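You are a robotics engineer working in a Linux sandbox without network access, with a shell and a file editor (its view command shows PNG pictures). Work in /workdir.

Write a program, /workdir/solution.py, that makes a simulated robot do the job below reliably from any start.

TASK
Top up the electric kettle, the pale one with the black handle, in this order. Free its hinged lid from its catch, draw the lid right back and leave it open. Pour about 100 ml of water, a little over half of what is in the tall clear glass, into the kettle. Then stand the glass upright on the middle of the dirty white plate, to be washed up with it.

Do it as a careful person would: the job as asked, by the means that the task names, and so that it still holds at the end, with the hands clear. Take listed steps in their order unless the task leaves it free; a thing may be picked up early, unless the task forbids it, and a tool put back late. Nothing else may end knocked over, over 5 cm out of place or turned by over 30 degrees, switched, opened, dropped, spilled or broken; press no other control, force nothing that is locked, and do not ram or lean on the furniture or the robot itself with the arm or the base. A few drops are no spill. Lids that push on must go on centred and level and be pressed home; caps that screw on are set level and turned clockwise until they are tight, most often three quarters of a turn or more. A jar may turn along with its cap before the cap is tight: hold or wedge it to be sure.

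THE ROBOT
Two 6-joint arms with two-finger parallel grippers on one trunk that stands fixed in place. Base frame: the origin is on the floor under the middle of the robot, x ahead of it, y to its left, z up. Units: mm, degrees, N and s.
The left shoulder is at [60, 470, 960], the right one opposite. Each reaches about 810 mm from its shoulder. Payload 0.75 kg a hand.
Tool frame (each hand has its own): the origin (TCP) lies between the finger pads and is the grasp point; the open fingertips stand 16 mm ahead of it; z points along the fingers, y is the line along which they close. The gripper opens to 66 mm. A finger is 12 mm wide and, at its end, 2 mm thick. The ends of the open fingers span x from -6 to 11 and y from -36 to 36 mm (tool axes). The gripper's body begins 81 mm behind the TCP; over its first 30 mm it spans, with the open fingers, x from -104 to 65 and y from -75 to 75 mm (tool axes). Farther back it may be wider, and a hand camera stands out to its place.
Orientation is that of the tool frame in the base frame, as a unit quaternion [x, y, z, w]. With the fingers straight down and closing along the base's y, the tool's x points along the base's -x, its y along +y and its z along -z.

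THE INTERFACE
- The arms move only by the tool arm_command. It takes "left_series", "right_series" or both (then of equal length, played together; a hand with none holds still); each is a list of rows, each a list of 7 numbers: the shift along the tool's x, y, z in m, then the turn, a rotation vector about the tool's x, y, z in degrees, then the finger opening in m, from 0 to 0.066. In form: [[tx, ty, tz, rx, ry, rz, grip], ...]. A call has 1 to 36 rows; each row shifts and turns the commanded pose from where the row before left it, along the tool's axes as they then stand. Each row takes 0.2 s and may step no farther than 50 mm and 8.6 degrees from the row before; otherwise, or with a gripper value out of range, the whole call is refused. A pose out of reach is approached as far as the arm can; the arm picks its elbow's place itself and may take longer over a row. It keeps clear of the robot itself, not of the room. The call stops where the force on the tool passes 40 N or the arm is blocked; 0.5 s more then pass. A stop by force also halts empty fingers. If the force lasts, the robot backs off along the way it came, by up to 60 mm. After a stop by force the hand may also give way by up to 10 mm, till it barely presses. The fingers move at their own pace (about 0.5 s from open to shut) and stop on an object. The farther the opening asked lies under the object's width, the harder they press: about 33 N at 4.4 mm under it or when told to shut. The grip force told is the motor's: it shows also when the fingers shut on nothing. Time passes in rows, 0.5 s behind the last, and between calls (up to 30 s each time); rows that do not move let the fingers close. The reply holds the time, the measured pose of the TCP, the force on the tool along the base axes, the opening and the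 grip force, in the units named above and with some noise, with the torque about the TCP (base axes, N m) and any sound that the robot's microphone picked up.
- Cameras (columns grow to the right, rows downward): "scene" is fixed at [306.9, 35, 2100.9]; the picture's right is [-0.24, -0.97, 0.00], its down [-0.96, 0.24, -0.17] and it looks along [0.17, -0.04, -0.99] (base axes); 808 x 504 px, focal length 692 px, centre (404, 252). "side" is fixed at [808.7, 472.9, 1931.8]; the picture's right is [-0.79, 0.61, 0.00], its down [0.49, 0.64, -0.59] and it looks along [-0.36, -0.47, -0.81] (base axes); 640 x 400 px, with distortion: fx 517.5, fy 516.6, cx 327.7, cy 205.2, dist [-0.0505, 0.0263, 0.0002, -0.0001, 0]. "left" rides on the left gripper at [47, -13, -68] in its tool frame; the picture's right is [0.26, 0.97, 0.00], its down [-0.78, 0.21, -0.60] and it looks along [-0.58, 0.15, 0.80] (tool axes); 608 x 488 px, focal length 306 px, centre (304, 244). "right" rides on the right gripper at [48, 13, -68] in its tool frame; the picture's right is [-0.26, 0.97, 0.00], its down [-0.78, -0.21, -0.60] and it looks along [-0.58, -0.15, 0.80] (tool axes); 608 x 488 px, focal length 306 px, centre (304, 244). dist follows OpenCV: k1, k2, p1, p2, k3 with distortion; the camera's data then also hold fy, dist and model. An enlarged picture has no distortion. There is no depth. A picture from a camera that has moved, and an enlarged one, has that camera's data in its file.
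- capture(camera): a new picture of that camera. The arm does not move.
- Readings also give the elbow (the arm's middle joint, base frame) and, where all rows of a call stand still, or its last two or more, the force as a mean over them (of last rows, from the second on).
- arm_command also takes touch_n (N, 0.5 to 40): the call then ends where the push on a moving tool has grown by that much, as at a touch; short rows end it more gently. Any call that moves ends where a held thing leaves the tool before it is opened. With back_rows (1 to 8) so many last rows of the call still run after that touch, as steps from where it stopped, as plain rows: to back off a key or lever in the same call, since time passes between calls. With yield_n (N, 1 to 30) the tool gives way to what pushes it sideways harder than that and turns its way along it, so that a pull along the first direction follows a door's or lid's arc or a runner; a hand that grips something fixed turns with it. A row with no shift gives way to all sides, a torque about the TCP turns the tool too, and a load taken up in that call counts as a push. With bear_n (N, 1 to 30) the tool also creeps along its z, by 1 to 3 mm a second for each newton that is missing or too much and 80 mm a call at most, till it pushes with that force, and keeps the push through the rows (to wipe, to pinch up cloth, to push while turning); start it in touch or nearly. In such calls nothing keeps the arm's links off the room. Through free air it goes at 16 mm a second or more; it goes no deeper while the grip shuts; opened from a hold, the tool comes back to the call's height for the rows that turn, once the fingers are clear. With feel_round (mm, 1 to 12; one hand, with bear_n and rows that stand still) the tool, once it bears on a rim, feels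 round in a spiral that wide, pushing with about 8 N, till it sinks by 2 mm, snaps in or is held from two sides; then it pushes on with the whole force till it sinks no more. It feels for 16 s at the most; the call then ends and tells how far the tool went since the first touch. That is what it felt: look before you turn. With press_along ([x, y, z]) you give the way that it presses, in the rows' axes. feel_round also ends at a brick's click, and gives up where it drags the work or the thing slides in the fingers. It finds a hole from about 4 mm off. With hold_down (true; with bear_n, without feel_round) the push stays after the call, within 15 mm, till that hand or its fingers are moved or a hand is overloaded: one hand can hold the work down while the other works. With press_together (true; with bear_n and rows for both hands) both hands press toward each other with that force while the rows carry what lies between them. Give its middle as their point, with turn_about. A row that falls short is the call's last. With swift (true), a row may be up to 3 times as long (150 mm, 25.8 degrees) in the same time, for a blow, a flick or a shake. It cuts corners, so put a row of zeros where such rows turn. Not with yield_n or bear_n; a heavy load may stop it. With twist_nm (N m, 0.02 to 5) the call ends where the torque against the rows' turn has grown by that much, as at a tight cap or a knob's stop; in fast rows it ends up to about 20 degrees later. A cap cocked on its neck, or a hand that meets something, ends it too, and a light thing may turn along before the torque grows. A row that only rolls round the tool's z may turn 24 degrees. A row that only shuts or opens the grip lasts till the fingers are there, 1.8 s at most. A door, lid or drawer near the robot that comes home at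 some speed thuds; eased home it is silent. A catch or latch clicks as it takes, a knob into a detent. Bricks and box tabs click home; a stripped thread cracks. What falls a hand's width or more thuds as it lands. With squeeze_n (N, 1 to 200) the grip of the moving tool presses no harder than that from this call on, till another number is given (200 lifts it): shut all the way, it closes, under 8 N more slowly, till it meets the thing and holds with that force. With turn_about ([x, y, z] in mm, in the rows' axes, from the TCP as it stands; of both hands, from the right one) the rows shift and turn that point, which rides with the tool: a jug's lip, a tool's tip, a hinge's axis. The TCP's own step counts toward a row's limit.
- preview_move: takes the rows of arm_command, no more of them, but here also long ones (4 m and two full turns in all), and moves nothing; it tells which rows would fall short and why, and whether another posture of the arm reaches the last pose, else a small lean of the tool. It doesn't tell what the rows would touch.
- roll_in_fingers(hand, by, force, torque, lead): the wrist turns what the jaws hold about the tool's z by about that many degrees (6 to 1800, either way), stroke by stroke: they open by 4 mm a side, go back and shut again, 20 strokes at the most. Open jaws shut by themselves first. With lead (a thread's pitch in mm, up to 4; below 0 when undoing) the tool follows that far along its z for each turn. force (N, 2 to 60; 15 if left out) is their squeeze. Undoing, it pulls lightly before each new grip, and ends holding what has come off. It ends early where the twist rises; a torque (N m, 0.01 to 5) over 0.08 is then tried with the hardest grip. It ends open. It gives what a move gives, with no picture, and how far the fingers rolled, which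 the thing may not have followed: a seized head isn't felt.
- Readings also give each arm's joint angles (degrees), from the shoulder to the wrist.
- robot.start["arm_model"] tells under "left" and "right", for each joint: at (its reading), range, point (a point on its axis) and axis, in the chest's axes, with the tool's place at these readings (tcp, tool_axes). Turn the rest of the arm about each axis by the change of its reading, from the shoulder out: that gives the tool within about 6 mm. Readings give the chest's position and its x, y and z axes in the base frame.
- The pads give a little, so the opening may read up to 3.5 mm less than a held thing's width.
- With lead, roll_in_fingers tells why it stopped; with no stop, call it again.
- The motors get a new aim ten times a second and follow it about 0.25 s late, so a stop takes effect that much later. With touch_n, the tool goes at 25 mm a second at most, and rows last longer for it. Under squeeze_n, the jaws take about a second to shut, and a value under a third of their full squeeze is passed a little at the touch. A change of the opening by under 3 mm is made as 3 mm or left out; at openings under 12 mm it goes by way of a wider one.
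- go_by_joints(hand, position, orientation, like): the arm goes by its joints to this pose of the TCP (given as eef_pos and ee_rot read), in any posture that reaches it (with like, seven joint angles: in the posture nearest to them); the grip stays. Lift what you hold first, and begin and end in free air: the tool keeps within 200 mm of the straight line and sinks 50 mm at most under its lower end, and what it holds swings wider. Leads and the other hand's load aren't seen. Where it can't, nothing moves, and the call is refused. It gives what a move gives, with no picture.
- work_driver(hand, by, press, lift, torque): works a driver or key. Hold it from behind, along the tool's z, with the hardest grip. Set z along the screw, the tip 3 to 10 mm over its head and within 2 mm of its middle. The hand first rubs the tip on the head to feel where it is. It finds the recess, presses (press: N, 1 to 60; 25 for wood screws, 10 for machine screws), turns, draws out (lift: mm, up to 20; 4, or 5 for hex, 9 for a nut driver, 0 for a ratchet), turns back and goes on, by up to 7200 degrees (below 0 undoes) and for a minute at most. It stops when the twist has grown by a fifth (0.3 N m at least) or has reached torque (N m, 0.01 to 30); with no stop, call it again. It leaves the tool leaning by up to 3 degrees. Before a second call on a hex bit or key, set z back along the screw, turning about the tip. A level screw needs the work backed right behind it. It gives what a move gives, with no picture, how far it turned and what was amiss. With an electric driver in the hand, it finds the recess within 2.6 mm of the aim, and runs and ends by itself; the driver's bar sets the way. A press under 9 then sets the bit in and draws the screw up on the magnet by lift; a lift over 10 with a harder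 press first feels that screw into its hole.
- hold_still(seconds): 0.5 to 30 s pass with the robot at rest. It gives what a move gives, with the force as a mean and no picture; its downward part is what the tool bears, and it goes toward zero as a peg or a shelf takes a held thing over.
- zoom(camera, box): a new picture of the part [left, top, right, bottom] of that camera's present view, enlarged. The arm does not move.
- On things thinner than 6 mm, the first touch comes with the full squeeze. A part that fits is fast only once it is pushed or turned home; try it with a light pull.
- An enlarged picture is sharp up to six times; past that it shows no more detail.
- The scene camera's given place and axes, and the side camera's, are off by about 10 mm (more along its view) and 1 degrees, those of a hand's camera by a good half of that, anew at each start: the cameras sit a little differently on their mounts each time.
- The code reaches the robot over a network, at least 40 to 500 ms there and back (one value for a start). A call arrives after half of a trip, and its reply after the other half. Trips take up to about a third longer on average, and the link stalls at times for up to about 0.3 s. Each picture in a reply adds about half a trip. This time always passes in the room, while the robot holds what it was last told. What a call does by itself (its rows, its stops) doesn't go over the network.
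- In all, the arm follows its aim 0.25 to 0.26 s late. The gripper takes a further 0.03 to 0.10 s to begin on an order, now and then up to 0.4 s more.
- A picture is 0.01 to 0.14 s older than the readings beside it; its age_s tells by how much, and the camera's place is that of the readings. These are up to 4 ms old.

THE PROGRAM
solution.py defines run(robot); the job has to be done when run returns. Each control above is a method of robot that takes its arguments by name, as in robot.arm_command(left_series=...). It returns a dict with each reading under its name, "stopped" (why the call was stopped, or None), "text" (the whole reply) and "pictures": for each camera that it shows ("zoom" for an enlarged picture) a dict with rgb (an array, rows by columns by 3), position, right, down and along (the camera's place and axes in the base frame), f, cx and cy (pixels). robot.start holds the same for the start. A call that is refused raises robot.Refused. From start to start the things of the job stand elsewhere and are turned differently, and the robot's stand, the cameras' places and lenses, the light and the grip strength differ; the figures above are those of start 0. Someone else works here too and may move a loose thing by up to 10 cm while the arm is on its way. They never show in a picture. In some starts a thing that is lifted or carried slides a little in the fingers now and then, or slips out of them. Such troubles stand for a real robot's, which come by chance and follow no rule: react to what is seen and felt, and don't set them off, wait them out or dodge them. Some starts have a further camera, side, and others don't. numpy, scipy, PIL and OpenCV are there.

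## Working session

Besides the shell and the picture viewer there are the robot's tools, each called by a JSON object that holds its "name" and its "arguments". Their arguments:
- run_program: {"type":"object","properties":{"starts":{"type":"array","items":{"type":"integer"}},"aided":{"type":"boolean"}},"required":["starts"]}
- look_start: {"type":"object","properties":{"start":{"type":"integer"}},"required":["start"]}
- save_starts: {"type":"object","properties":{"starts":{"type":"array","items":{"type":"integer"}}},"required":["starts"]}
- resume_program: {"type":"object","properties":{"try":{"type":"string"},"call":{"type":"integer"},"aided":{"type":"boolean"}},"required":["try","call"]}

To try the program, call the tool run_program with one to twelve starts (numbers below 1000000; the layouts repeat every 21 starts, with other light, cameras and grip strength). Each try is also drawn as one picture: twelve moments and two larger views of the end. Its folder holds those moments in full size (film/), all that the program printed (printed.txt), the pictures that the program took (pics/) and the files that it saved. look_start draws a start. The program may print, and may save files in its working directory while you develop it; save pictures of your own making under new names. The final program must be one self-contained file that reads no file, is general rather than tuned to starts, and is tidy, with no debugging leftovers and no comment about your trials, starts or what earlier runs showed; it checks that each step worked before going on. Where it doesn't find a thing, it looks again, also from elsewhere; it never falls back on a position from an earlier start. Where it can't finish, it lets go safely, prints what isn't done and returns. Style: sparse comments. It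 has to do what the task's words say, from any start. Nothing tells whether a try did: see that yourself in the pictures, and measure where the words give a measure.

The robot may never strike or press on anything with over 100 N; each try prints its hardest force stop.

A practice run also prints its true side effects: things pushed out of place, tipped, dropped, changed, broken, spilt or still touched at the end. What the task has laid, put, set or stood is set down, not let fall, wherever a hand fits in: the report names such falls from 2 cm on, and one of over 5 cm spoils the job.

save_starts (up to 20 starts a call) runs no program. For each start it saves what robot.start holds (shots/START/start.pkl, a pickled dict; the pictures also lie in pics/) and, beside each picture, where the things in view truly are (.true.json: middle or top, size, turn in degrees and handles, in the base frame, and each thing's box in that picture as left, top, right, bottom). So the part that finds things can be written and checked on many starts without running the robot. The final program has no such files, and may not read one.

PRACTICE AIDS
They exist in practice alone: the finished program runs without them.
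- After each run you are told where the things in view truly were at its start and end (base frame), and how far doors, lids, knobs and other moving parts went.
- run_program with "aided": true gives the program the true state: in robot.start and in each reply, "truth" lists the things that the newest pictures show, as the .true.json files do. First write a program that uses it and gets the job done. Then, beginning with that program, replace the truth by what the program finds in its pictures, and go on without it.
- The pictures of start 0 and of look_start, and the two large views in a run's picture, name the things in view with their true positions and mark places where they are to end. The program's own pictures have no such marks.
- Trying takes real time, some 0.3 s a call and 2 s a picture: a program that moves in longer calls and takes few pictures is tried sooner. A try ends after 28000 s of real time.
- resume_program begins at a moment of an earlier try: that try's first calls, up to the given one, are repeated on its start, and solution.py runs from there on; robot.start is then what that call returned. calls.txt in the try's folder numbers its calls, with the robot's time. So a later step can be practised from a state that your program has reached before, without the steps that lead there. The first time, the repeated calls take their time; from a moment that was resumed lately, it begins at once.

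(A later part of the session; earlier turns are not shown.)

```bash
cd /workdir; wc -l src/*.py; cat src/e_run.py
```

```text
  105 src/a_base.py
  418 src/b_see.py
  373 src/c_arm.py
  163 src/d_job.py
  101 src/dbg.py
  446 src/e_run.py
 1606 total


# ---------------------------------------------------------------- the job

class Job:
    def __init__(self, robot):
        self.robot, self.room = robot, Room()
        self.left, self.right = self.arms = [Arm(robot, name, self.room) for name in ('left', 'right')]
        self.shifts = {}            # by thing: where a hand sees it, less where the scene camera does
        self.kettle_picture = None  # from above, when a hand last saw the kettle
        self.first_levels = []      # scores for the water's level before any is poured
        self.full_ml = self.kept_ml = None
        self.todo = ['opening the lid', 'pouring the water', 'standing the glass on the plate']

    def other(self, arm):
        return self.right if arm is self.left else self.left

    def holder(self):
        return next((arm for arm in self.arms if arm.load is not None), None)

    def park(self, *arms):
        for arm in arms:
            arm.travel(PARKED)

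    # ---- looking

    def overhead(self, point=None, half=None):
        """The scene camera's picture, or an enlarged part of it round a point."""
        whole = View(self.robot.capture(camera='scene')['pictures']['scene'])
        if point is None:
            return whole
        size = np.array(whole.rgb.shape[1::-1])
        span = np.minimum(size / size[1] * half * whole.f / np.linalg.norm(point - whole.eye), size / 2)
        middle = whole.project(point).clip(span, size - span)
        box = [int(v) for v in (*(middle - span), *(middle + span))]
        return View(self.robot.zoom(camera='scene', box=box)['pictures']['zoom'])

    def shift(self, name, size):
        return np.pad(self.shifts.get(name, next(iter(self.shifts.values()), np.zeros(3))), (0, size - 3))

    def kettle_from_above(self):
        """The kettle's pose by the scene camera, or None."""
        near, value = find_body(self.overhead(), np.array([500, 0, COUNTER, 0, 0, 0, 0]), 520)
        if value < 0.68:
            return None
        view = self.overhead(near[:3] + 130 * UP, 170)
        pose = find_kettle(view, near, 6)
        pose[:3] += (pose[:3] + 170 * UP - view.eye) * (COUNTER - pose[2]) / (pose[2] + 170 - view.eye[2])
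        return pose + self.shift('kettle', 7)

    def plate_from_above(self):
        pose, value = find_plate(self.overhead(), np.array([500, 0, COUNTER, 0, 0, 0]), 560, 0)
        return pose + self.shift('plate', 6) if value > 0.8 else None

    def views_round(self, arm, foot, height, distance, dip):
        """Pictures of a place from a few viewpoints, and then of the places round it; each with its place."""
        if foot is None:
            foot = np.array([500, 150 * arm.side, COUNTER])
        for dx, dy in ((0, 0), (110, 0), (-110, 0), (0, -150), (0, 150), (0, -300), (0, 300)):
            place = foot[:3] + [dx, dy, 0]
            for q in itertools.islice(arm.viewpoints(place + height * UP, distance, dip), 0, 1 if dx or dy else 9, 4):
                try:
                    way = arm.route(q)
                except Trouble:
                    continue
                arm.travel(q, way)
                yield arm.look(), place

    def learn_shift(self, name, above, pose):
        if above is not None and apart(above, pose) < (30 if self.shifts else 70):
            self.shifts[name] = self.shift(name, 3) + pose[:3] - above[:3]

    def see_kettle(self, arm, anew):
        """Look at the kettle till two looks agree; anew where it may stand elsewhere."""
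        room, above = self.room, None
        if anew:
            self.park(*self.arms)
            above = self.kettle_from_above()
            if above is not None and (room.kettle is None or apart(above, room.kettle) > 25):
                room.kettle = above
        for view, place in self.views_round(arm, room.kettle, 150, 270, 32):
            pose = find_kettle(view, find_body(view, np.r_[place, 0, 0, 0, 0], 130)[0], 4)
            if sharpness(view, kettle_outline, pose) > 0.16:
                before, room.kettle = room.kettle, pose
                if before is not None and alike(before, pose):
                    self.kettle_picture = self.overhead()
                    return self.learn_shift('kettle', above, pose)
        raise Trouble('the kettle is not found')

    def kettle_stays(self):
        """Whether the kettle and its lid look from above as they did when a hand last saw them."""
        kettle = self.room.kettle - self.shift('kettle', 7)
        top = np.concatenate([ring(62, RIM, 3), swing(ring(50, 200, 3)[None], kettle[6:])[0]]).reshape(-1, 3)
        return likeness(self.kettle_picture, self.overhead(), kettle[:3] + top @ rz(kettle[5]).T) > 0.55

    def see_plate(self):
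        above = self.plate_from_above()
        if above is not None:
            self.room.plate = above
        for view, place in self.views_round(self.right, self.room.plate, 0, 380, 50):
            pose, _ = find_plate(view, np.r_[place, 0, 0, 0], 130, 4)
            if sharpness(view, plate_outline, pose) > 0.25:
                self.room.plate = pose
                return self.learn_shift('plate', above, pose)
        raise Trouble('the plate is not found')

    def could_stand(self, feet):
        return self.room.kettle_gap((feet + 20 * UP)[None])[0] > 12

    def see_glass(self, arm):
        room = self.room
        last = room.glass
        if last is None:
            last = (room.plate[:3] + room.kettle[:3]) / 2 + 28 * unit(room.kettle[:3] - room.plate[:3])
        for view, place in self.views_round(arm, last, 70, 280, 33):
            pose = find_glass(view, np.r_[place, 0, 0, 0], 150, self.could_stand)
            room.glass = pose if sharpness(view, glass_outline, pose) > 0.17 else None
            if room.glass is not None:
                return
        raise Trouble('the glass is not found')

    def survey(self):
        for arm in self.arms:
            arm.calibrate()
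        self.room.kettle = self.kettle_from_above()
        if self.room.kettle is None:
            self.see_kettle(self.left, False)
            self.park(self.left)
        self.see_plate()
        self.see_glass(self.right)

    # ---- the lid

    def open_lid(self):
        if self.room.glass is None or self.room.plate is None:
            self.survey()
        arm = self.left
        self.see_kettle(arm, True)
        for attempt in range(5):
            if self.room.kettle[6] > LID_OPEN - 8:
                return
            plans = lid_plans(self.arms, self.room.kettle)
            if not plans or attempt == 4:
                break
            _, arm, pinch, parts = plans[attempt % len(plans)]
            self.park(self.other(arm))
            swung = self.swing_lid(arm, pinch, *parts)
            self.see_kettle(arm, not swung)
        raise Trouble('the lid could not be opened')

    def swing_lid(self, arm, pinch, way_in, arc, way_out):
        """Gives False where the kettle or its knob is not where it was seen."""
        room = self.room

        def follow(path, *pace):
            arm.follow(placed(arm, room.kettle, path), *pace)

        arm.travel(arm.trace(placed(arm, room.kettle, way_in + arc))[0])
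        for station in way_in[:2]:
            follow([station])
            view = arm.look()
            pose = fit_kettle(view, room.kettle, 3)
            if sharpness(view, kettle_outline, pose) < 0.11 or apart(pose, room.kettle) > 20:
                follow(way_in[:1])
                return False
            room.kettle = pose
        follow(way_in[1:2])
        arm.settle()
        follow(way_in[2:] + arc[:1], 8)
        if pinch:
            arm.settle()
            arm.set_grip(0, squeeze_n=18)
            arm.wait(0.8)
            if not 17 < arm.opening < 30:
                arm.set_grip(WIDE, squeeze_n=200)
                follow(way_in[::-1])
                return False
        follow(arc[1:], 5, 3.5)
        room.kettle[6] = LID_OPEN
        if pinch:
            arm.set_grip(50, squeeze_n=200)
        follow(way_out, 12)
        arm.set_grip(WIDE)
        return True

    # ---- the glass

    def see_load(self, arm):
        """Look how the glass sits in the fingers; gives the scores for the water's level."""
        view = arm.look(at_load=True)
        R = arm.R @ arm.fix
        axis = R @ arm.load[1]
        lean = unit(np.cross(UP, axis)) * np.degrees(np.arccos(axis[2].clip(-1, 1)))
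        pose = fit_held_glass(view, np.r_[arm.p + R @ arm.load[0], lean], arm.p, R[:, 1])
        if sharpness(view, held_outline, pose) < 0.08:
            return 0 * LEVELS
        arm.load = R.T @ (pose[:3] - arm.p), R.T @ spin(pose[3:]) @ UP
        scores = level_scores(view, pose)
        if self.full_ml is None:
            self.first_levels.append(scores)
        return scores

    def take(self, arm):
        """Get the glass into a hand; where that can't reach it, the other stands it nearer first."""
        other = self.other(arm)
        if arm.load is not None:
            return
        if other.load is None and self.room.glass is not None and grasp_swerve(arm, self.room.glass[:3]) is not None:
            if self.pick_up(arm):
                return
        if other.load is not None or self.pick_up(other):
            self.set_down(other, self.free_spot(self.arms))
        if not self.pick_up(arm):
            raise Trouble(f'the {arm.name} hand cannot get at the glass')

    def pick_up(self, arm):
        """Gives False where the glass stands out of this hand's reach."""
        self.park(self.other(arm))
        for attempt in range(4):
            self.see_glass(arm)
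            way = grasp_swerve(arm, self.room.glass[:3])
            if way is None:
                return False
            if self.grasp(arm, way[1]):
                return True
        raise Trouble('the glass could not be taken')

    def grasp(self, arm, swerve):
        room = self.room

        def station(back, up=0):
            return holding(arm, GRIP_LOAD, room.glass[:3] + UP * up, swerve, back)

        arm.travel(arm.usual(*station(115, 20)))
        for back, up, reach in ((115, 20, 21), (66, 4, 6), (34, 0, 3)):
            arm.follow([station(back, up)])
            view = arm.look()
            pose = find_glass(view, room.glass, reach, self.could_stand)
            if sharpness(view, glass_outline, pose) < 0.15:
                arm.follow([station(115, 20)])
                return False
            room.glass = pose
        arm.follow([station(32)])
        arm.settle(2)
        arm.follow([station(0)], 8)
        arm.set_grip(0)
        if arm.opening < 50:
            arm.set_grip(WIDE)
            arm.follow([station(115, 20)], 12)
            return False
        arm.load, room.held = GRIP_LOAD, True
        self.see_load(arm)
        arm.follow([station(0, 50)], 10)
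        self.see_load(arm)
        if arm.holds_well():
            return True
        self.set_down(arm, room.glass[:3])
        return False

    def carry(self, arm, goal):
        for attempt in range(3):
            arm.follow(carry_path(arm, goal), 22, 4)
            if abs(arm.q[3] - arm.usual(*goal)[3]) < 100:
                return
            arm.posture = arm.q

    def free_spot(self, arms):
        """A free place on the counter where these hands can get at the glass."""
        room = self.room
        front = min(room.glass[0], room.plate[0] - 30)
        feet = [xyz(x, y, COUNTER) for x in front + np.arange(0, 175, 25) for y in np.arange(-200, 200, 20)]
        spots = []
        for foot in [xyz(*room.glass[:2], COUNTER)] + feet:
            gap = room.gap((foot + 20 * UP)[None, None], ('glass', 'counter'))[0, 0] - 32
            ways = [grasp_swerve(arm, foot) for arm in arms] if gap > 20 and foot[0] < room.plate[0] + 140 else [None]
            if None not in ways:
                spots.append((sum(way[0] for way in ways) + max(0, 70 - gap) / 15 + apart(foot, room.glass) / 150, foot))
        if not spots:
            raise Trouble('there is no free place for the glass')
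        return min(spots, key=lambda spot: spot[0])[1]

    def set_down(self, arm, foot, again=None):
        """Stand the glass on a foot; again gives that place anew, once the glass is over it."""
        room = self.room

        def station(up, back=0):
            return holding(arm, load, foot + UP * up, way[1], back)

        for attempt in range(3):
            load, way = arm.load, grasp_swerve(arm, foot, arm.load)
            if way is None:
                raise Trouble(f'the {arm.name} hand cannot stand the glass there')
            self.carry(arm, station(50))
            before, foot = foot, again() if again else foot
            if apart(before, foot) < 10:
                break
        self.see_load(arm)
        load = arm.load
        arm.follow([station(16)], 10)
        arm.settle()
        for down in range(4, 35, 5):
            arm.follow([station(-down)], 3)
            short = arm.p[2] - arm.goal[0][2]
            print('down', down, round(short, 1))
            if short > 5:
                break
        foot = foot + UP * (short - down)
        arm.load, room.held, room.glass = None, False, np.r_[foot, 0, 0, 0]
        arm.set_grip(WIDE)
        arm.follow([station(0, 45)], 8)
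        arm.follow([station(20, 115)])

    # ---- pouring

    def pourer(self):
        """The arm that is to pour; the left one has to hand the glass over afterwards."""
        costs = {arm: plans[0][0] for arm in self.arms for plans in [pour_plans(arm, GRIP_LOAD)] if plans}
        if len(costs) == 2:
            try:
                self.free_spot(self.arms)
                costs[self.left] += 3
            except Trouble:
                return self.right
        if not costs:
            raise Trouble('no hand can pour into the kettle')
        return min(costs, key=costs.get)

    def line_up(self, arm):
        """Bring the glass beside the kettle's mouth; gives the way to pour."""
        for attempt in range(3):
            plans, load = pour_plans(arm, arm.load), arm.load
            if not plans:
                raise Trouble(f'the {arm.name} hand cannot pour')
            self.check_kettle()
            self.carry(arm, plans[0][1].pose(load, 0))
            arm.wait(1.5)
            self.see_load(arm)
            if not arm.holds_well():
                break
            if np.linalg.norm(arm.load[0] - load[0]) < 8:
                return plans[0][1]
        raise Trouble('the glass slides in the fingers')

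    def check_kettle(self):
        if not self.kettle_stays():
            raise Trouble('the kettle or its lid has moved')

    def tip(self, arm, pour, target):
        """Tip the glass to a tilt and back; gives the tilt that it truly reached."""
        def true_tilt():
            arm.look()
            return arm.tilt()

        brim = min(tilt_keeping(self.kept_ml), target) - 7
        self.check_kettle()
        try:
            arm.follow(pour.path(arm.load, 0, brim), 15, 4)
            arm.settle()
            tilt = target - 1.5 + (brim - true_tilt()).clip(-3, 3)
            arm.follow(pour.path(arm.load, brim, tilt), 5, 0.7)
            self.kept_ml = min(self.kept_ml, water_ml(tilt=tilt))
            for _ in range(3):
                more = min(target - true_tilt(), 3)
                if more < 0.3:
                    break
                arm.follow(pour.path(arm.load, tilt, tilt + more), 5, 0.5)
                tilt += more
            arm.wait(3)
            return true_tilt()
        finally:
            if arm.load is not None:
                if arm.tilt() > brim:
                    arm.follow(pour.path(arm.load, arm.tilt(), brim)[1:], 10, 2.5)
                    arm.wait(1)
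                arm.follow(pour.path(arm.load, min(arm.tilt(), brim), 0), 15, 4)

    def top_up(self):
        arm = self.holder() or self.pourer()
        self.take(arm)
        pour = self.line_up(arm)
        if self.full_ml is None:
            self.full_ml = self.kept_ml = water_ml(LEVELS[(sum(self.first_levels) * (LEVELS > 66)).argmax()])
        for ml in (80, 100):
            reached = self.tip(arm, pour, tilt_keeping(self.full_ml - ml))
            self.kept_ml = water_ml(tilt=reached)
            arm.wait(2)
            print(arm.name, 'full', round(self.full_ml), 'tilt', round(reached, 1), 'model', round(self.kept_ml), 'seen', round(water_ml(LEVELS[self.see_load(arm).argmax()])))

    # ---- the plate

    def plate_middle(self):
        above = self.plate_from_above()
        if above is not None:
            self.room.plate = above
        return self.room.plate[:3] + PLATE_FLOOR * UP

    def stand_glass(self):
        self.take(self.right)
        self.set_down(self.right, self.plate_middle(), self.plate_middle)
        self.see_glass(self.right)
        self.park(*self.arms)
        if apart(self.room.glass, self.plate_middle()) > 18:
            raise Trouble('the glass does not stand on the middle of the plate')

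    # ---- all steps

    def let_go(self):
        """Stand the glass somewhere free, and take both hands away."""
        for arm in self.arms:
            arm.regain()
        if self.holder():
            self.set_down(self.holder(), self.free_spot([self.holder()]))
        for arm in self.arms:
            arm.back_off()
        self.park(*self.arms)

    def lid_stays_open(self):
        return self.kettle_picture is not None and self.room.kettle[6] > LID_OPEN - 8 and self.kettle_stays()

    def work(self):
        steps = dict(zip(self.todo, (self.open_lid, self.top_up, self.stand_glass)))
        lid, trouble = self.todo[0], None
        for attempt in range(6):
            try:
                if trouble:
                    self.let_go()
                if lid not in self.todo and not self.lid_stays_open():
                    self.todo.insert(0, lid)
                while self.todo:
                    steps[self.todo[0]]()
                    del self.todo[0]
                if self.lid_stays_open():
                    return None
                trouble = 'the kettle or its lid has moved'
            except (Trouble, self.robot.Refused) as caught:
                trouble = str(caught)
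        with contextlib.suppress(Trouble, self.robot.Refused):
            self.let_go()
        return trouble


def run(robot):
    job = Job(robot)
    trouble = job.work()
    if trouble:
        print(f"Not done: {', '.join(job.todo) or 'the last check'} ({trouble}).")
```

```bash
cd /workdir; cat src/a_base.py src/c_arm.py
```

```text
"""Top up the kettle: open its lid, pour in 100 ml from the glass, stand the glass on the plate.

Units are mm and degrees. A thing's pose is a row: place of its foot (3), rotation vector (3)
and, for the kettle, the angle of its lid. A tool pose is (TCP, axes) as the motors read them.
"""
import contextlib
import functools
import itertools

import cv2
import numpy as np
from scipy import ndimage as ndi
from scipy.spatial.transform import Rotation as Rot

COUNTER = 910.0
WIDE = 66.0
POUR_ML = 100.0
UP = np.array([0.0, 0.0, 1.0])
RNG = np.random.default_rng(0)


class Trouble(Exception):
    """A step did not work."""


def unit(v):
    return v / np.maximum(np.linalg.norm(v, axis=-1, keepdims=True), 1e-9)


def xyz(x, y, z):
    return np.stack(np.broadcast_arrays(x, y, z), -1).astype(float)


def spin(degrees):
    return Rot.from_rotvec(np.array(degrees, float), degrees=True).as_matrix()


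def turn_of(R):
    return Rot.from_matrix(R).as_rotvec(degrees=True)


def rz(degrees):
    c, s = np.cos(np.radians(degrees)), np.sin(np.radians(degrees))
    return np.array([[c, -s, 0], [s, c, 0], [0, 0, 1]])


def ry(degrees):
    c, s = np.cos(np.radians(degrees)), np.sin(np.radians(degrees))
    return np.array([[c, 0, s], [0, 1, 0], [-s, 0, c]])


def aim(yaw, pitch, roll=0.0):
    """Tool axes with the fingers toward yaw and pitched down; unrolled, the camera is underneath."""
    return rz(yaw) @ ry(90 + pitch) @ rz(roll)


def bearing(v):
    return np.degrees(np.arctan2(v[1], v[0]))


def apart(a, b):
    return float(np.hypot(a[0] - b[0], a[1] - b[1]))


# ---------------------------------------------------------------- shapes of the things

# Kettle: x toward the handle, z up from the foot.
RIM = 196.0
LID_OPEN = 82.0
HINGE = np.array([58.5, 0, 199])
KNOB = np.array([-15.5, 0, 222.2])
HANDLE = xyz([64, 85, 100, 121, 123, 125, 101, 80], 0, [178, 178, 178, 164, 110, 65, 46, 40])
GLASS_TOP, GLASS_FLOOR, GLASS_WALL = 150.0, 13.0, 2.3
GRIP_HEIGHT, GRIP_PITCH = 68.0, 14.0
PLATE_FLOOR = 6.0


def kettle_radius(z):
    return 79 - 0.1145 * (z - 20)


def glass_radius(z):
    return 30 + 0.01 * z


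def water_ml(level=GLASS_TOP, tilt=0.0):
    """What the glass holds up to a level, or at most at a tilt."""
    z = np.linspace(GLASS_FLOOR, level, 200)
    r = glass_radius(z) - GLASS_WALL
    c = ((r[-1] - (GLASS_TOP - z) / np.tan(np.radians(max(tilt, 1e-3)))) / r).clip(-1, 1) if tilt else -1
    return float(np.mean(r ** 2 * (np.arccos(c) - c * np.sqrt(1 - c * c))) * (level - GLASS_FLOOR) / 1000)


def tilt_keeping(ml):
    tilts = np.arange(90, 20, -0.5)
    return float(np.interp(ml, [water_ml(tilt=t) for t in tilts], tilts))


def swing(points, angle):
    """Points (1 or M, ..., 3) of the shut lid, with the lid opened by each of M angles."""
    a = np.radians(angle).reshape((-1,) + (1,) * (points.ndim - 2))
    u, v, w = np.moveaxis(points - HINGE, -1, 0)
    return HINGE + xyz(u * np.cos(a) + w * np.sin(a), v, w * np.cos(a) - u * np.sin(a))


# ---------------------------------------------------------------- room to move

def cylinder_gap(p, radius, top):
    side, above = np.hypot(p[..., 0], p[..., 1]) - radius, p[..., 2] - top
    return np.hypot(side.clip(0), above.clip(0)) + np.maximum(side, above).clip(None, 0)


def rod_gap(p, a, b, radius):
    t = (((p - a) @ (b - a)) / ((b - a) @ (b - a))).clip(0, 1)
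    return np.linalg.norm(p - a - t[..., None] * (b - a), axis=-1) - radius


def lid_gap(p, angle):
    p = swing(p, -np.asarray(angle, float))
    r = np.hypot(p[..., 0], p[..., 1])
    out = np.maximum(r - 58, -43 - p[..., 0])
    off = np.maximum(p[..., 2] - 209 + 7 * (r.clip(0, 58) / 58) ** 2, RIM - p[..., 2])
    return np.hypot(out.clip(0), off.clip(0)) + np.maximum(out, off).clip(None, 0)


class Room:
    """What is known of the things, and how far points are from them."""

    def __init__(self):
        self.kettle = self.glass = self.plate = self.wall = None
        self.held = False

    def in_kettle(self, points):
        return (points - self.kettle[:3]) @ rz(self.kettle[5])

    def kettle_gap(self, points, lid=None):
        p = self.in_kettle(points)
        lid = [self.kettle[6]] if lid is None else lid
        switch = rz(-62)[:, 0]
        rods = [(HANDLE[0], HANDLE[2], 12), (HANDLE[2], HANDLE[3], 12), (HANDLE[3], HANDLE[5], 12),
                (HANDLE[5], HANDLE[7], 16), (xyz(-52, 0, 165), xyz(-64, 0, 184), 15),
                (80 * switch + 22 * UP, 108 * switch + 22 * UP, 17)]
        gaps = [cylinder_gap(p, kettle_radius(p[..., 2].clip(0, RIM)), RIM), lid_gap(p, lid)]
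        return np.min(gaps + [rod_gap(p, *rod) for rod in rods], 0)

    def in_sight(self, eye, target):
        if self.kettle is None or apart(target, self.kettle) < 60:
            return True
        return self.kettle_gap(np.linspace(eye, target, 20)[None]).min() > 22

    def gap(self, points, skip=(), lid=None):
        """Distance of points (M, N, 3) from all that must not be touched."""
        x, y, z = np.moveaxis(points, -1, 0)
        gaps = [650 - y]
        if 'counter' not in skip:
            gaps.append(z - COUNTER)
        if self.wall:
            gaps += [np.maximum(self.wall - 300 - x, z - 1150), np.maximum(self.wall - 370 - x, 1390 - z)]
        if self.kettle is None:
            gaps.append(np.maximum(230 - x, z - COUNTER - 235))
        else:
            gaps.append(self.kettle_gap(points, lid))
            if lid is None:
                knob = swing(KNOB[None, None], [self.kettle[6]])
                gaps.append(np.linalg.norm(self.in_kettle(points) - knob, axis=-1) - 13)
        if self.plate is not None and 'plate' not in skip:
            gaps.append(cylinder_gap(points - self.plate[:3], 135, 25))
        if not self.held and 'glass' not in skip:
            if self.glass is None:
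                gaps.append(np.maximum(250 - x, z - COUNTER - GLASS_TOP))
            else:
                gaps.append(cylinder_gap(points - self.glass[:3], 32, GLASS_TOP))
        return np.min(gaps, 0)


# ---------------------------------------------------------------- arms

UPPER_ARM, FOREARM, HAND, KINK = 305.9, 300.0, 200.0, 11.3
JOINT_MIN = np.array([-120, -95, 34, -165, -98, -168])
JOINT_MAX = np.array([120, 66, 168, 165, 119, 168])
PARKED = np.array([0, -56, 116, 0, 52, 0.0])
HAND_BALLS = np.array(
    [(x, y, -87, 17) for x in (-12, 6) for y in range(-60, 61, 24)]
    + [(48, 8, -76, 21), (48, -8, -76, 21), (38, 0, -102, 22), (-85, 0, -113, 35), (-50, 0, -118, 20)]
    + [(0, 0, z, 42) for z in (-125, -150, -175, -200)], float)
FINGER = [(x, y, z) for z, xs, ys in ((16, (-1.6, 8.6), (0, 2)), (6, (-5, 11), (1, 6)), (-6, (-9, 14), (2, 11)),
                                      (-22, (-15, 18), (4, 18)), (-40, (-21, 23), (5, 25)), (-58, (-27, 27), (5, 28)))
          for x in xs for y in ys]


class Arm:
    def __init__(self, robot, name, room):
        self.robot, self.name, self.room = robot, name, room
        self.side = 1 if name == 'left' else -1
        self.shoulder = np.array([60, 470 * self.side, 960.0])
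        self.signs = np.array([-self.side, 1, 1, -self.side, 1, -self.side])
        self.mount = nominal_mount(self.side)
        self.fix = np.eye(3)    # the tool's true axes in those that are read
        self.load = None        # the held glass's foot and axis in the true tool frame
        self.grip = WIDE
        self.calibrated = self.stopped = False
        self.lead = np.zeros(3)     # how far the big joints are sent on against their friction
        self.note(robot.start)
        self.rest()

    def note(self, reply):
        self.p = np.array(reply[self.name + '_eef_pos'], float)
        self.R = Rot.from_quat(reply[self.name + '_ee_rot']).as_matrix()
        self.q = np.delete(reply[self.name + '_joint angles'], 2) * self.signs
        self.opening = reply[self.name + '_opening']
        if reply['stopped']:
            self.rest()
            self.stopped = True
            raise Trouble(f"the {self.name} arm was stopped: {reply['stopped']}")
        if self.load is not None and self.opening < 48:
            self.room.glass = np.r_[self.p[:2], COUNTER, 0, 0, 0]
            self.load, self.room.held = None, False
            raise Trouble('the glass has left the fingers')

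    def rest(self):
        self.goal = self.sent = (self.p, self.R)
        self.posture = self.q

    def links(self, q):
        R = rz(q[0])
        elbow = self.shoulder + R @ ry(q[1] + KINK)[:, 2] * UPPER_ARM
        R = R @ ry(q[1] + q[2])
        wrist = elbow + R[:, 2] * FOREARM
        R = R @ rz(q[3]) @ ry(q[4]) @ rz(q[5])
        return wrist + R[:, 2] * HAND, R, elbow, wrist

    def solve(self, p, R, near):
        """The posture for a pose that is nearest to a given one, within the arm's limits or not."""
        w = p - R[:, 2] * HAND - self.shoulder
        bend = np.arccos(((w @ w - UPPER_ARM ** 2 - FOREARM ** 2) / (2 * UPPER_ARM * FOREARM)).clip(-1, 1))
        lean = np.arctan2(np.hypot(w[0], w[1]), w[2])
        lean -= np.arctan2(FOREARM * np.sin(bend), UPPER_ARM + FOREARM * np.cos(bend))
        lean, bend = np.degrees([lean, bend])
        M = (rz(bearing(w)) @ ry(lean + bend)).T @ R
        q4 = bearing(M[:, 2]) if np.hypot(M[0, 2], M[1, 2]) > 0.01 else near[3]
        q4 = near[3] + (q4 - near[3] + 90) % 180 - 90
        M = rz(q4).T @ M
        return np.array([bearing(w), lean - KINK, bend + KINK, q4, bearing(M[[2, 0], 2]), bearing(M[1, [1, 0]])])

    def joints(self, p, R, near):
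        q = self.solve(p, R, near)
        return q if (q > JOINT_MIN).all() and (q < JOINT_MAX).all() else None

    def usual(self, p, R):
        """The posture for a pose with the wrist bent the way that leads to all others without a flip."""
        q = self.solve(p, R, PARKED)
        return self.solve(p, R, q - [0, 0, 0, 180 * np.sign(q[3]), 0, 0]) if q[4] < 0 and abs(q[3]) > 5 else q

    def trace(self, poses, near=None):
        """Postures along a path of poses; None if it is out of reach or the wrist would whip round."""
        out, near = [], self.usual(*poses[0]) if near is None else near
        for p, R in poses:
            q = self.joints(p, R, near)
            if q is None or (out and np.abs(q - near).max() > 32):
                return None
            out.append(q)
            near = q
        return np.array(out)

    def stretch(self, postures):
        """A cost for working near the end of the reach."""
        return ((62 - postures[:, 2].min()).clip(0) / 10) ** 2

    def tilt(self):
        return float(np.degrees(np.arccos((self.R @ self.fix @ self.load[1])[2].clip(-1, 1))))

    def holds_well(self):
        foot, axis = self.load
        return -foot @ axis < 92 and axis @ GRIP_AXIS > np.cos(np.radians(12))

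    def glass_points(self):
        foot, axis = self.load
        t = np.linspace(0, 2 * np.pi, 10, endpoint=False)[:, None]
        side = unit(np.cross(axis, UP))
        hoop = 32 * (side * np.cos(t) + np.cross(axis, side) * np.sin(t))
        return np.concatenate([foot + h * axis + hoop for h in np.linspace(0, GLASS_TOP, 9)])

    def room_left(self, postures, skip=(), lid=None, opening=None, fingers=True):
        """The least gap to the room at each posture."""
        p, R, elbow, wrist = (np.array(a) for a in zip(*map(self.links, postures)))
        balls = HAND_BALLS
        if fingers:
            tips = np.concatenate(finger_points(FINGER, self.opening if opening is None else opening))
            balls = np.r_[balls, np.c_[tips, np.ones(len(tips))]]
        if self.load is not None and 'load' not in skip:
            skin = self.glass_points()
            balls = np.r_[balls, np.c_[skin, np.ones(len(skin))]]
        hand = p[:, None] + balls[:, :3] @ (R @ self.fix).transpose(0, 2, 1)
        forearm = elbow[:, None] + (wrist - elbow)[:, None] * np.linspace(0, 0.85, 6)[:, None]
        radii = np.r_[balls[:, 3], np.full(6, 44)]
        return (self.room.gap(np.concatenate([hand, forearm], 1), skip, lid) - radii).min(1)

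    def give(self, q):
        """By how much weight and friction hold the three big joints off their aims."""
        reach, laden = apart(self.links(q)[3], self.shoulder) / 1000, self.load is not None
        return (np.array([0, 0.1 - 3.9 * reach - 0.55 * laden, -0.28 - 0.37 * laden]),
                np.array([0.12, 0.42 + 1.45 * reach, 0.43]))

    def order(self, q):
        """The pose to ask for so that the arm comes to a posture."""
        weight, friction = self.give(q)
        turn, self.posture = (q - self.posture)[:3], q
        want = (self.lead + 12 * turn).clip(np.minimum(self.lead, -friction), np.maximum(self.lead, friction))
        self.lead = want + (want.clip(-friction, friction) - want) * (np.abs(turn) / 6).clip(0, 1)
        return self.links(q + np.pad(weight + self.lead, (0, 3)))[:2]

    def send(self, poses, **options):
        rows = []
        for self.goal in poses:
            (p0, R0), self.sent = self.sent, self.order(self.solve(*self.goal, self.posture))
            shift, turn = self.sent[0] - p0, turn_of(R0.T @ self.sent[1])
            n = 1 + int(max(np.linalg.norm(shift) / 48, np.linalg.norm(turn) / 8.4))
            rows += [np.r_[shift @ R0 @ spin(turn * i / n) / n / 1000, turn / n, self.grip / 1000].tolist() for i in range(n)]
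        for i in range(0, len(rows), 36):
            self.note(self.robot.arm_command(**{self.name + '_series': rows[i:i + 36]}, **options))

    def follow(self, poses, mm=20.0, degrees=5.0):
        """Move through poses, easing in and out, by about mm and degrees a row at most."""
        poses = [self.goal] + list(poses)
        legs = [(a, b[0] - a[0], turn_of(a[1].T @ b[1])) for a, b in zip(poses, poses[1:])]
        size = np.array([max(np.linalg.norm(d) / mm, np.linalg.norm(r) / degrees, 1e-6) for _, d, r in legs])
        pace = np.ones(int(np.ceil(size.sum())) + 2)
        pace[[0, -1]] = 0.35
        ends, rows = np.cumsum(size), []
        for s in np.cumsum(pace) / pace.sum() * ends[-1]:
            i = min(np.searchsorted(ends, s), len(legs) - 1)
            (p, R), d, r = legs[i]
            part = 1 - (ends[i] - s) / size[i]
            rows.append((p + d * part, R @ spin(r * part)))
        self.send(rows)

    def settle(self, within=3.0):
        """In free air, make up for what is left of the joints' give."""
        for _ in range(4):
            off = np.linalg.norm(self.goal[0] - self.p)
            if off > 25:
                raise Trouble(f'the {self.name} hand is not where it was sent')
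            if off < within:
                return
            miss = (self.solve(self.goal[0], self.R, self.q) - self.solve(self.p, self.R, self.q))[:3]
            miss *= np.abs(miss) > [0.08, 0.2, 0.2]
            friction = self.give(self.q)[1]
            back = (miss != 0) & (self.lead * np.sign(miss) < 0.3 * friction)
            self.lead = np.where(back, 0.5 * friction * np.sign(miss), self.lead + 0.6 * miss)
            self.send([self.goal])

    def set_grip(self, opening, **options):
        self.grip = opening
        self.send([self.goal] * 3, **options)

    def wait(self, seconds):
        self.send([self.goal] * round(seconds / 0.2))

    def regain(self):
        """After a stop the motors' aim is unknown: set it anew, a little higher."""
        if self.stopped:
            self.stopped = False
            self.go_by_joints(self.solve(self.p + 12 * UP, self.R, self.q))

    def back_off(self):
        """Open the fingers and, where they are close to something, draw them straight back."""
        self.set_grip(WIDE, squeeze_n=200)
        if self.room_left([self.q])[0] < 25:
            p, R = self.goal
            way = [(p - R[:, 2] * back, R) for back in (25, 50, 75)]
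            self.follow([pose for pose in way if self.joints(*pose, self.q) is not None] or [self.goal], 10)

    def route(self, goal):
        """Postures to pass on a free way to a goal."""
        start = self.q
        ends = self.room_left([start, goal])

        def free(way):
            marks = [start] + way + [goal]
            qs = np.concatenate([np.linspace(a, b, 2 + int(np.abs(b - a).max() / 3)) for a, b in zip(marks, marks[1:])])
            tcp = np.array([self.links(q)[0] for q in qs])
            need = np.min([end - 3 + 0.2 * np.linalg.norm(tcp - at, axis=1) for end, at in zip(ends, tcp[[0, -1]])], 0)
            return (self.room_left(qs) > np.minimum(need, 35)).all()

        def drawn_back(q, lift):
            return (q - lift * np.array([0, 1, -0.3, 0, 0, 0])).clip(JOINT_MIN, JOINT_MAX)

        ways = [[]] + [way for lift in (10, 20, 35) for way in (
            [drawn_back(start, lift)], [drawn_back(goal, lift)], [drawn_back(start, lift), drawn_back(goal, lift)])]
        ways += [[np.r_[start[0], PARKED[1:]], np.r_[goal[0], PARKED[1:]]]]
        ways += [[(q + RNG.normal(0, 14, 6)).clip(JOINT_MIN, JOINT_MAX) for q in (drawn_back(start, 15), drawn_back(goal, 15))]
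                 for _ in range(150)]
        for way in ways:
            if free(way):
                return way + [goal]
        raise Trouble(f'the {self.name} arm has no free way')

    def travel(self, goal, way=None):
        """Take the empty hand to a posture."""
        if np.abs(goal - self.posture).max() < 1.5:
            return
        for q in way or self.route(goal):
            self.go_by_joints(q)

    def go_by_joints(self, q):
        before = self.posture, self.lead
        p, R = self.order(q)
        try:
            reply = self.robot.go_by_joints(hand=self.name, position=p.tolist(), like=np.insert(q * self.signs, 2, 0).tolist(),
                                            orientation=Rot.from_matrix(R).as_quat().tolist())
        except self.robot.Refused:
            self.posture, self.lead = before
            if np.abs(q - self.q).max() < 15:
                return self.follow([self.links(q)[:2]])
            self.go_by_joints((q + self.q) / 2)
            return self.go_by_joints(q)
        self.goal, self.sent = self.links(q)[:2], (p, R)
        self.note(reply)

    def capture(self):
        self.send([self.goal])
        return View(self.robot.capture(camera=self.name)['pictures'][self.name])

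    def look(self, at_load=False):
        """A picture from the hand, with the camera's true place and axes, and what blocks its view marked."""
        view = self.capture()
        self.place(view)
        cover = [(-4, -1.5, 18), (11, -1.5, 18), (11, 4, 18), (-4, 4, 18), (-27, 5, -50), (-27, 33, -50),
                 (21, 2, -25), (19, 23, -25), (22, 5, -45), (22, 33, -45)]
        for finger in finger_points(cover, self.opening):
            view.hide(self.p + finger @ (self.R @ self.fix).T)
        past_fingers = view.clear.copy()
        if self.load is not None:
            view.hide(self.p + self.glass_points() @ (self.R @ self.fix).T)
        tiles = fit_tiles(view)
        view.true = (tiles is not None and abs(tiles[1] - (self.room.wall or tiles[1])) < 30
                     and np.linalg.norm(turn_of(tiles[0])) < (2.5 if self.calibrated else 11))
        if view.true:
            self.fix = self.R.T @ tiles[0] @ self.R @ self.fix
            self.place(view)
            self.room.wall = self.room.wall or tiles[1]
        if at_load:
            view.clear = past_fingers
        return view

    def place(self, view):
        R = self.R @ self.fix
        view.eye, view.axes = self.p + R @ self.mount[0], R @ self.mount[1]

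    def calibrate(self):
        """Find the camera's mount and the tool's true axes, facing the bright wall."""
        views, best = [], 0
        for yaw, opening in ((0, 30), (0, WIDE), (-12 * self.side, WIDE), (10 * self.side, WIDE)):
            self.travel(PARKED + [yaw, 0, 0, 0, 0, 0])
            self.set_grip(opening)
            views.append((self.capture(), self.opening))
            if len(views) > 1:
                self.mount, best = fit_mount(views, self.side)
                self.calibrated = self.look().true and best > 0.42
                if self.calibrated:
                    return
        if best < 0.3:
            raise Trouble(f'the {self.name} camera does not show the fingers')

    def upright(self, p, axis, swerve=0.0):
        """The pose at p that sets an axis of the tool upright, the fingers swerving from straight out."""
        a = self.fix @ axis
        return p, aim(bearing(p - self.shoulder) + swerve, np.degrees(np.arcsin(-a[2])), bearing([-a[0], a[1]]))

    def viewpoints(self, target, distance, dip):
        """Free postures, best first, whose camera has a clear view down at a target, below the fingertips."""
        for farther, steeper, swerve in itertools.product((1, 0.8, 1.25, 1.6, 0.65), (0, 12, -10), (0, -20, 20, -40, 40)):
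            R = aim(bearing(target - self.shoulder) + swerve, dip + steeper + 16)
            eye = target - aim(bearing(target - self.shoulder) + swerve, dip + steeper)[:, 2] * distance * farther
            q = self.joints(eye - R @ (self.mount[0] * [1, 0, 1]), R, PARKED)
            if q is not None and q[2] > 45 and self.room_left([q])[0] > 28 and self.room.in_sight(eye, target):
                yield q
```

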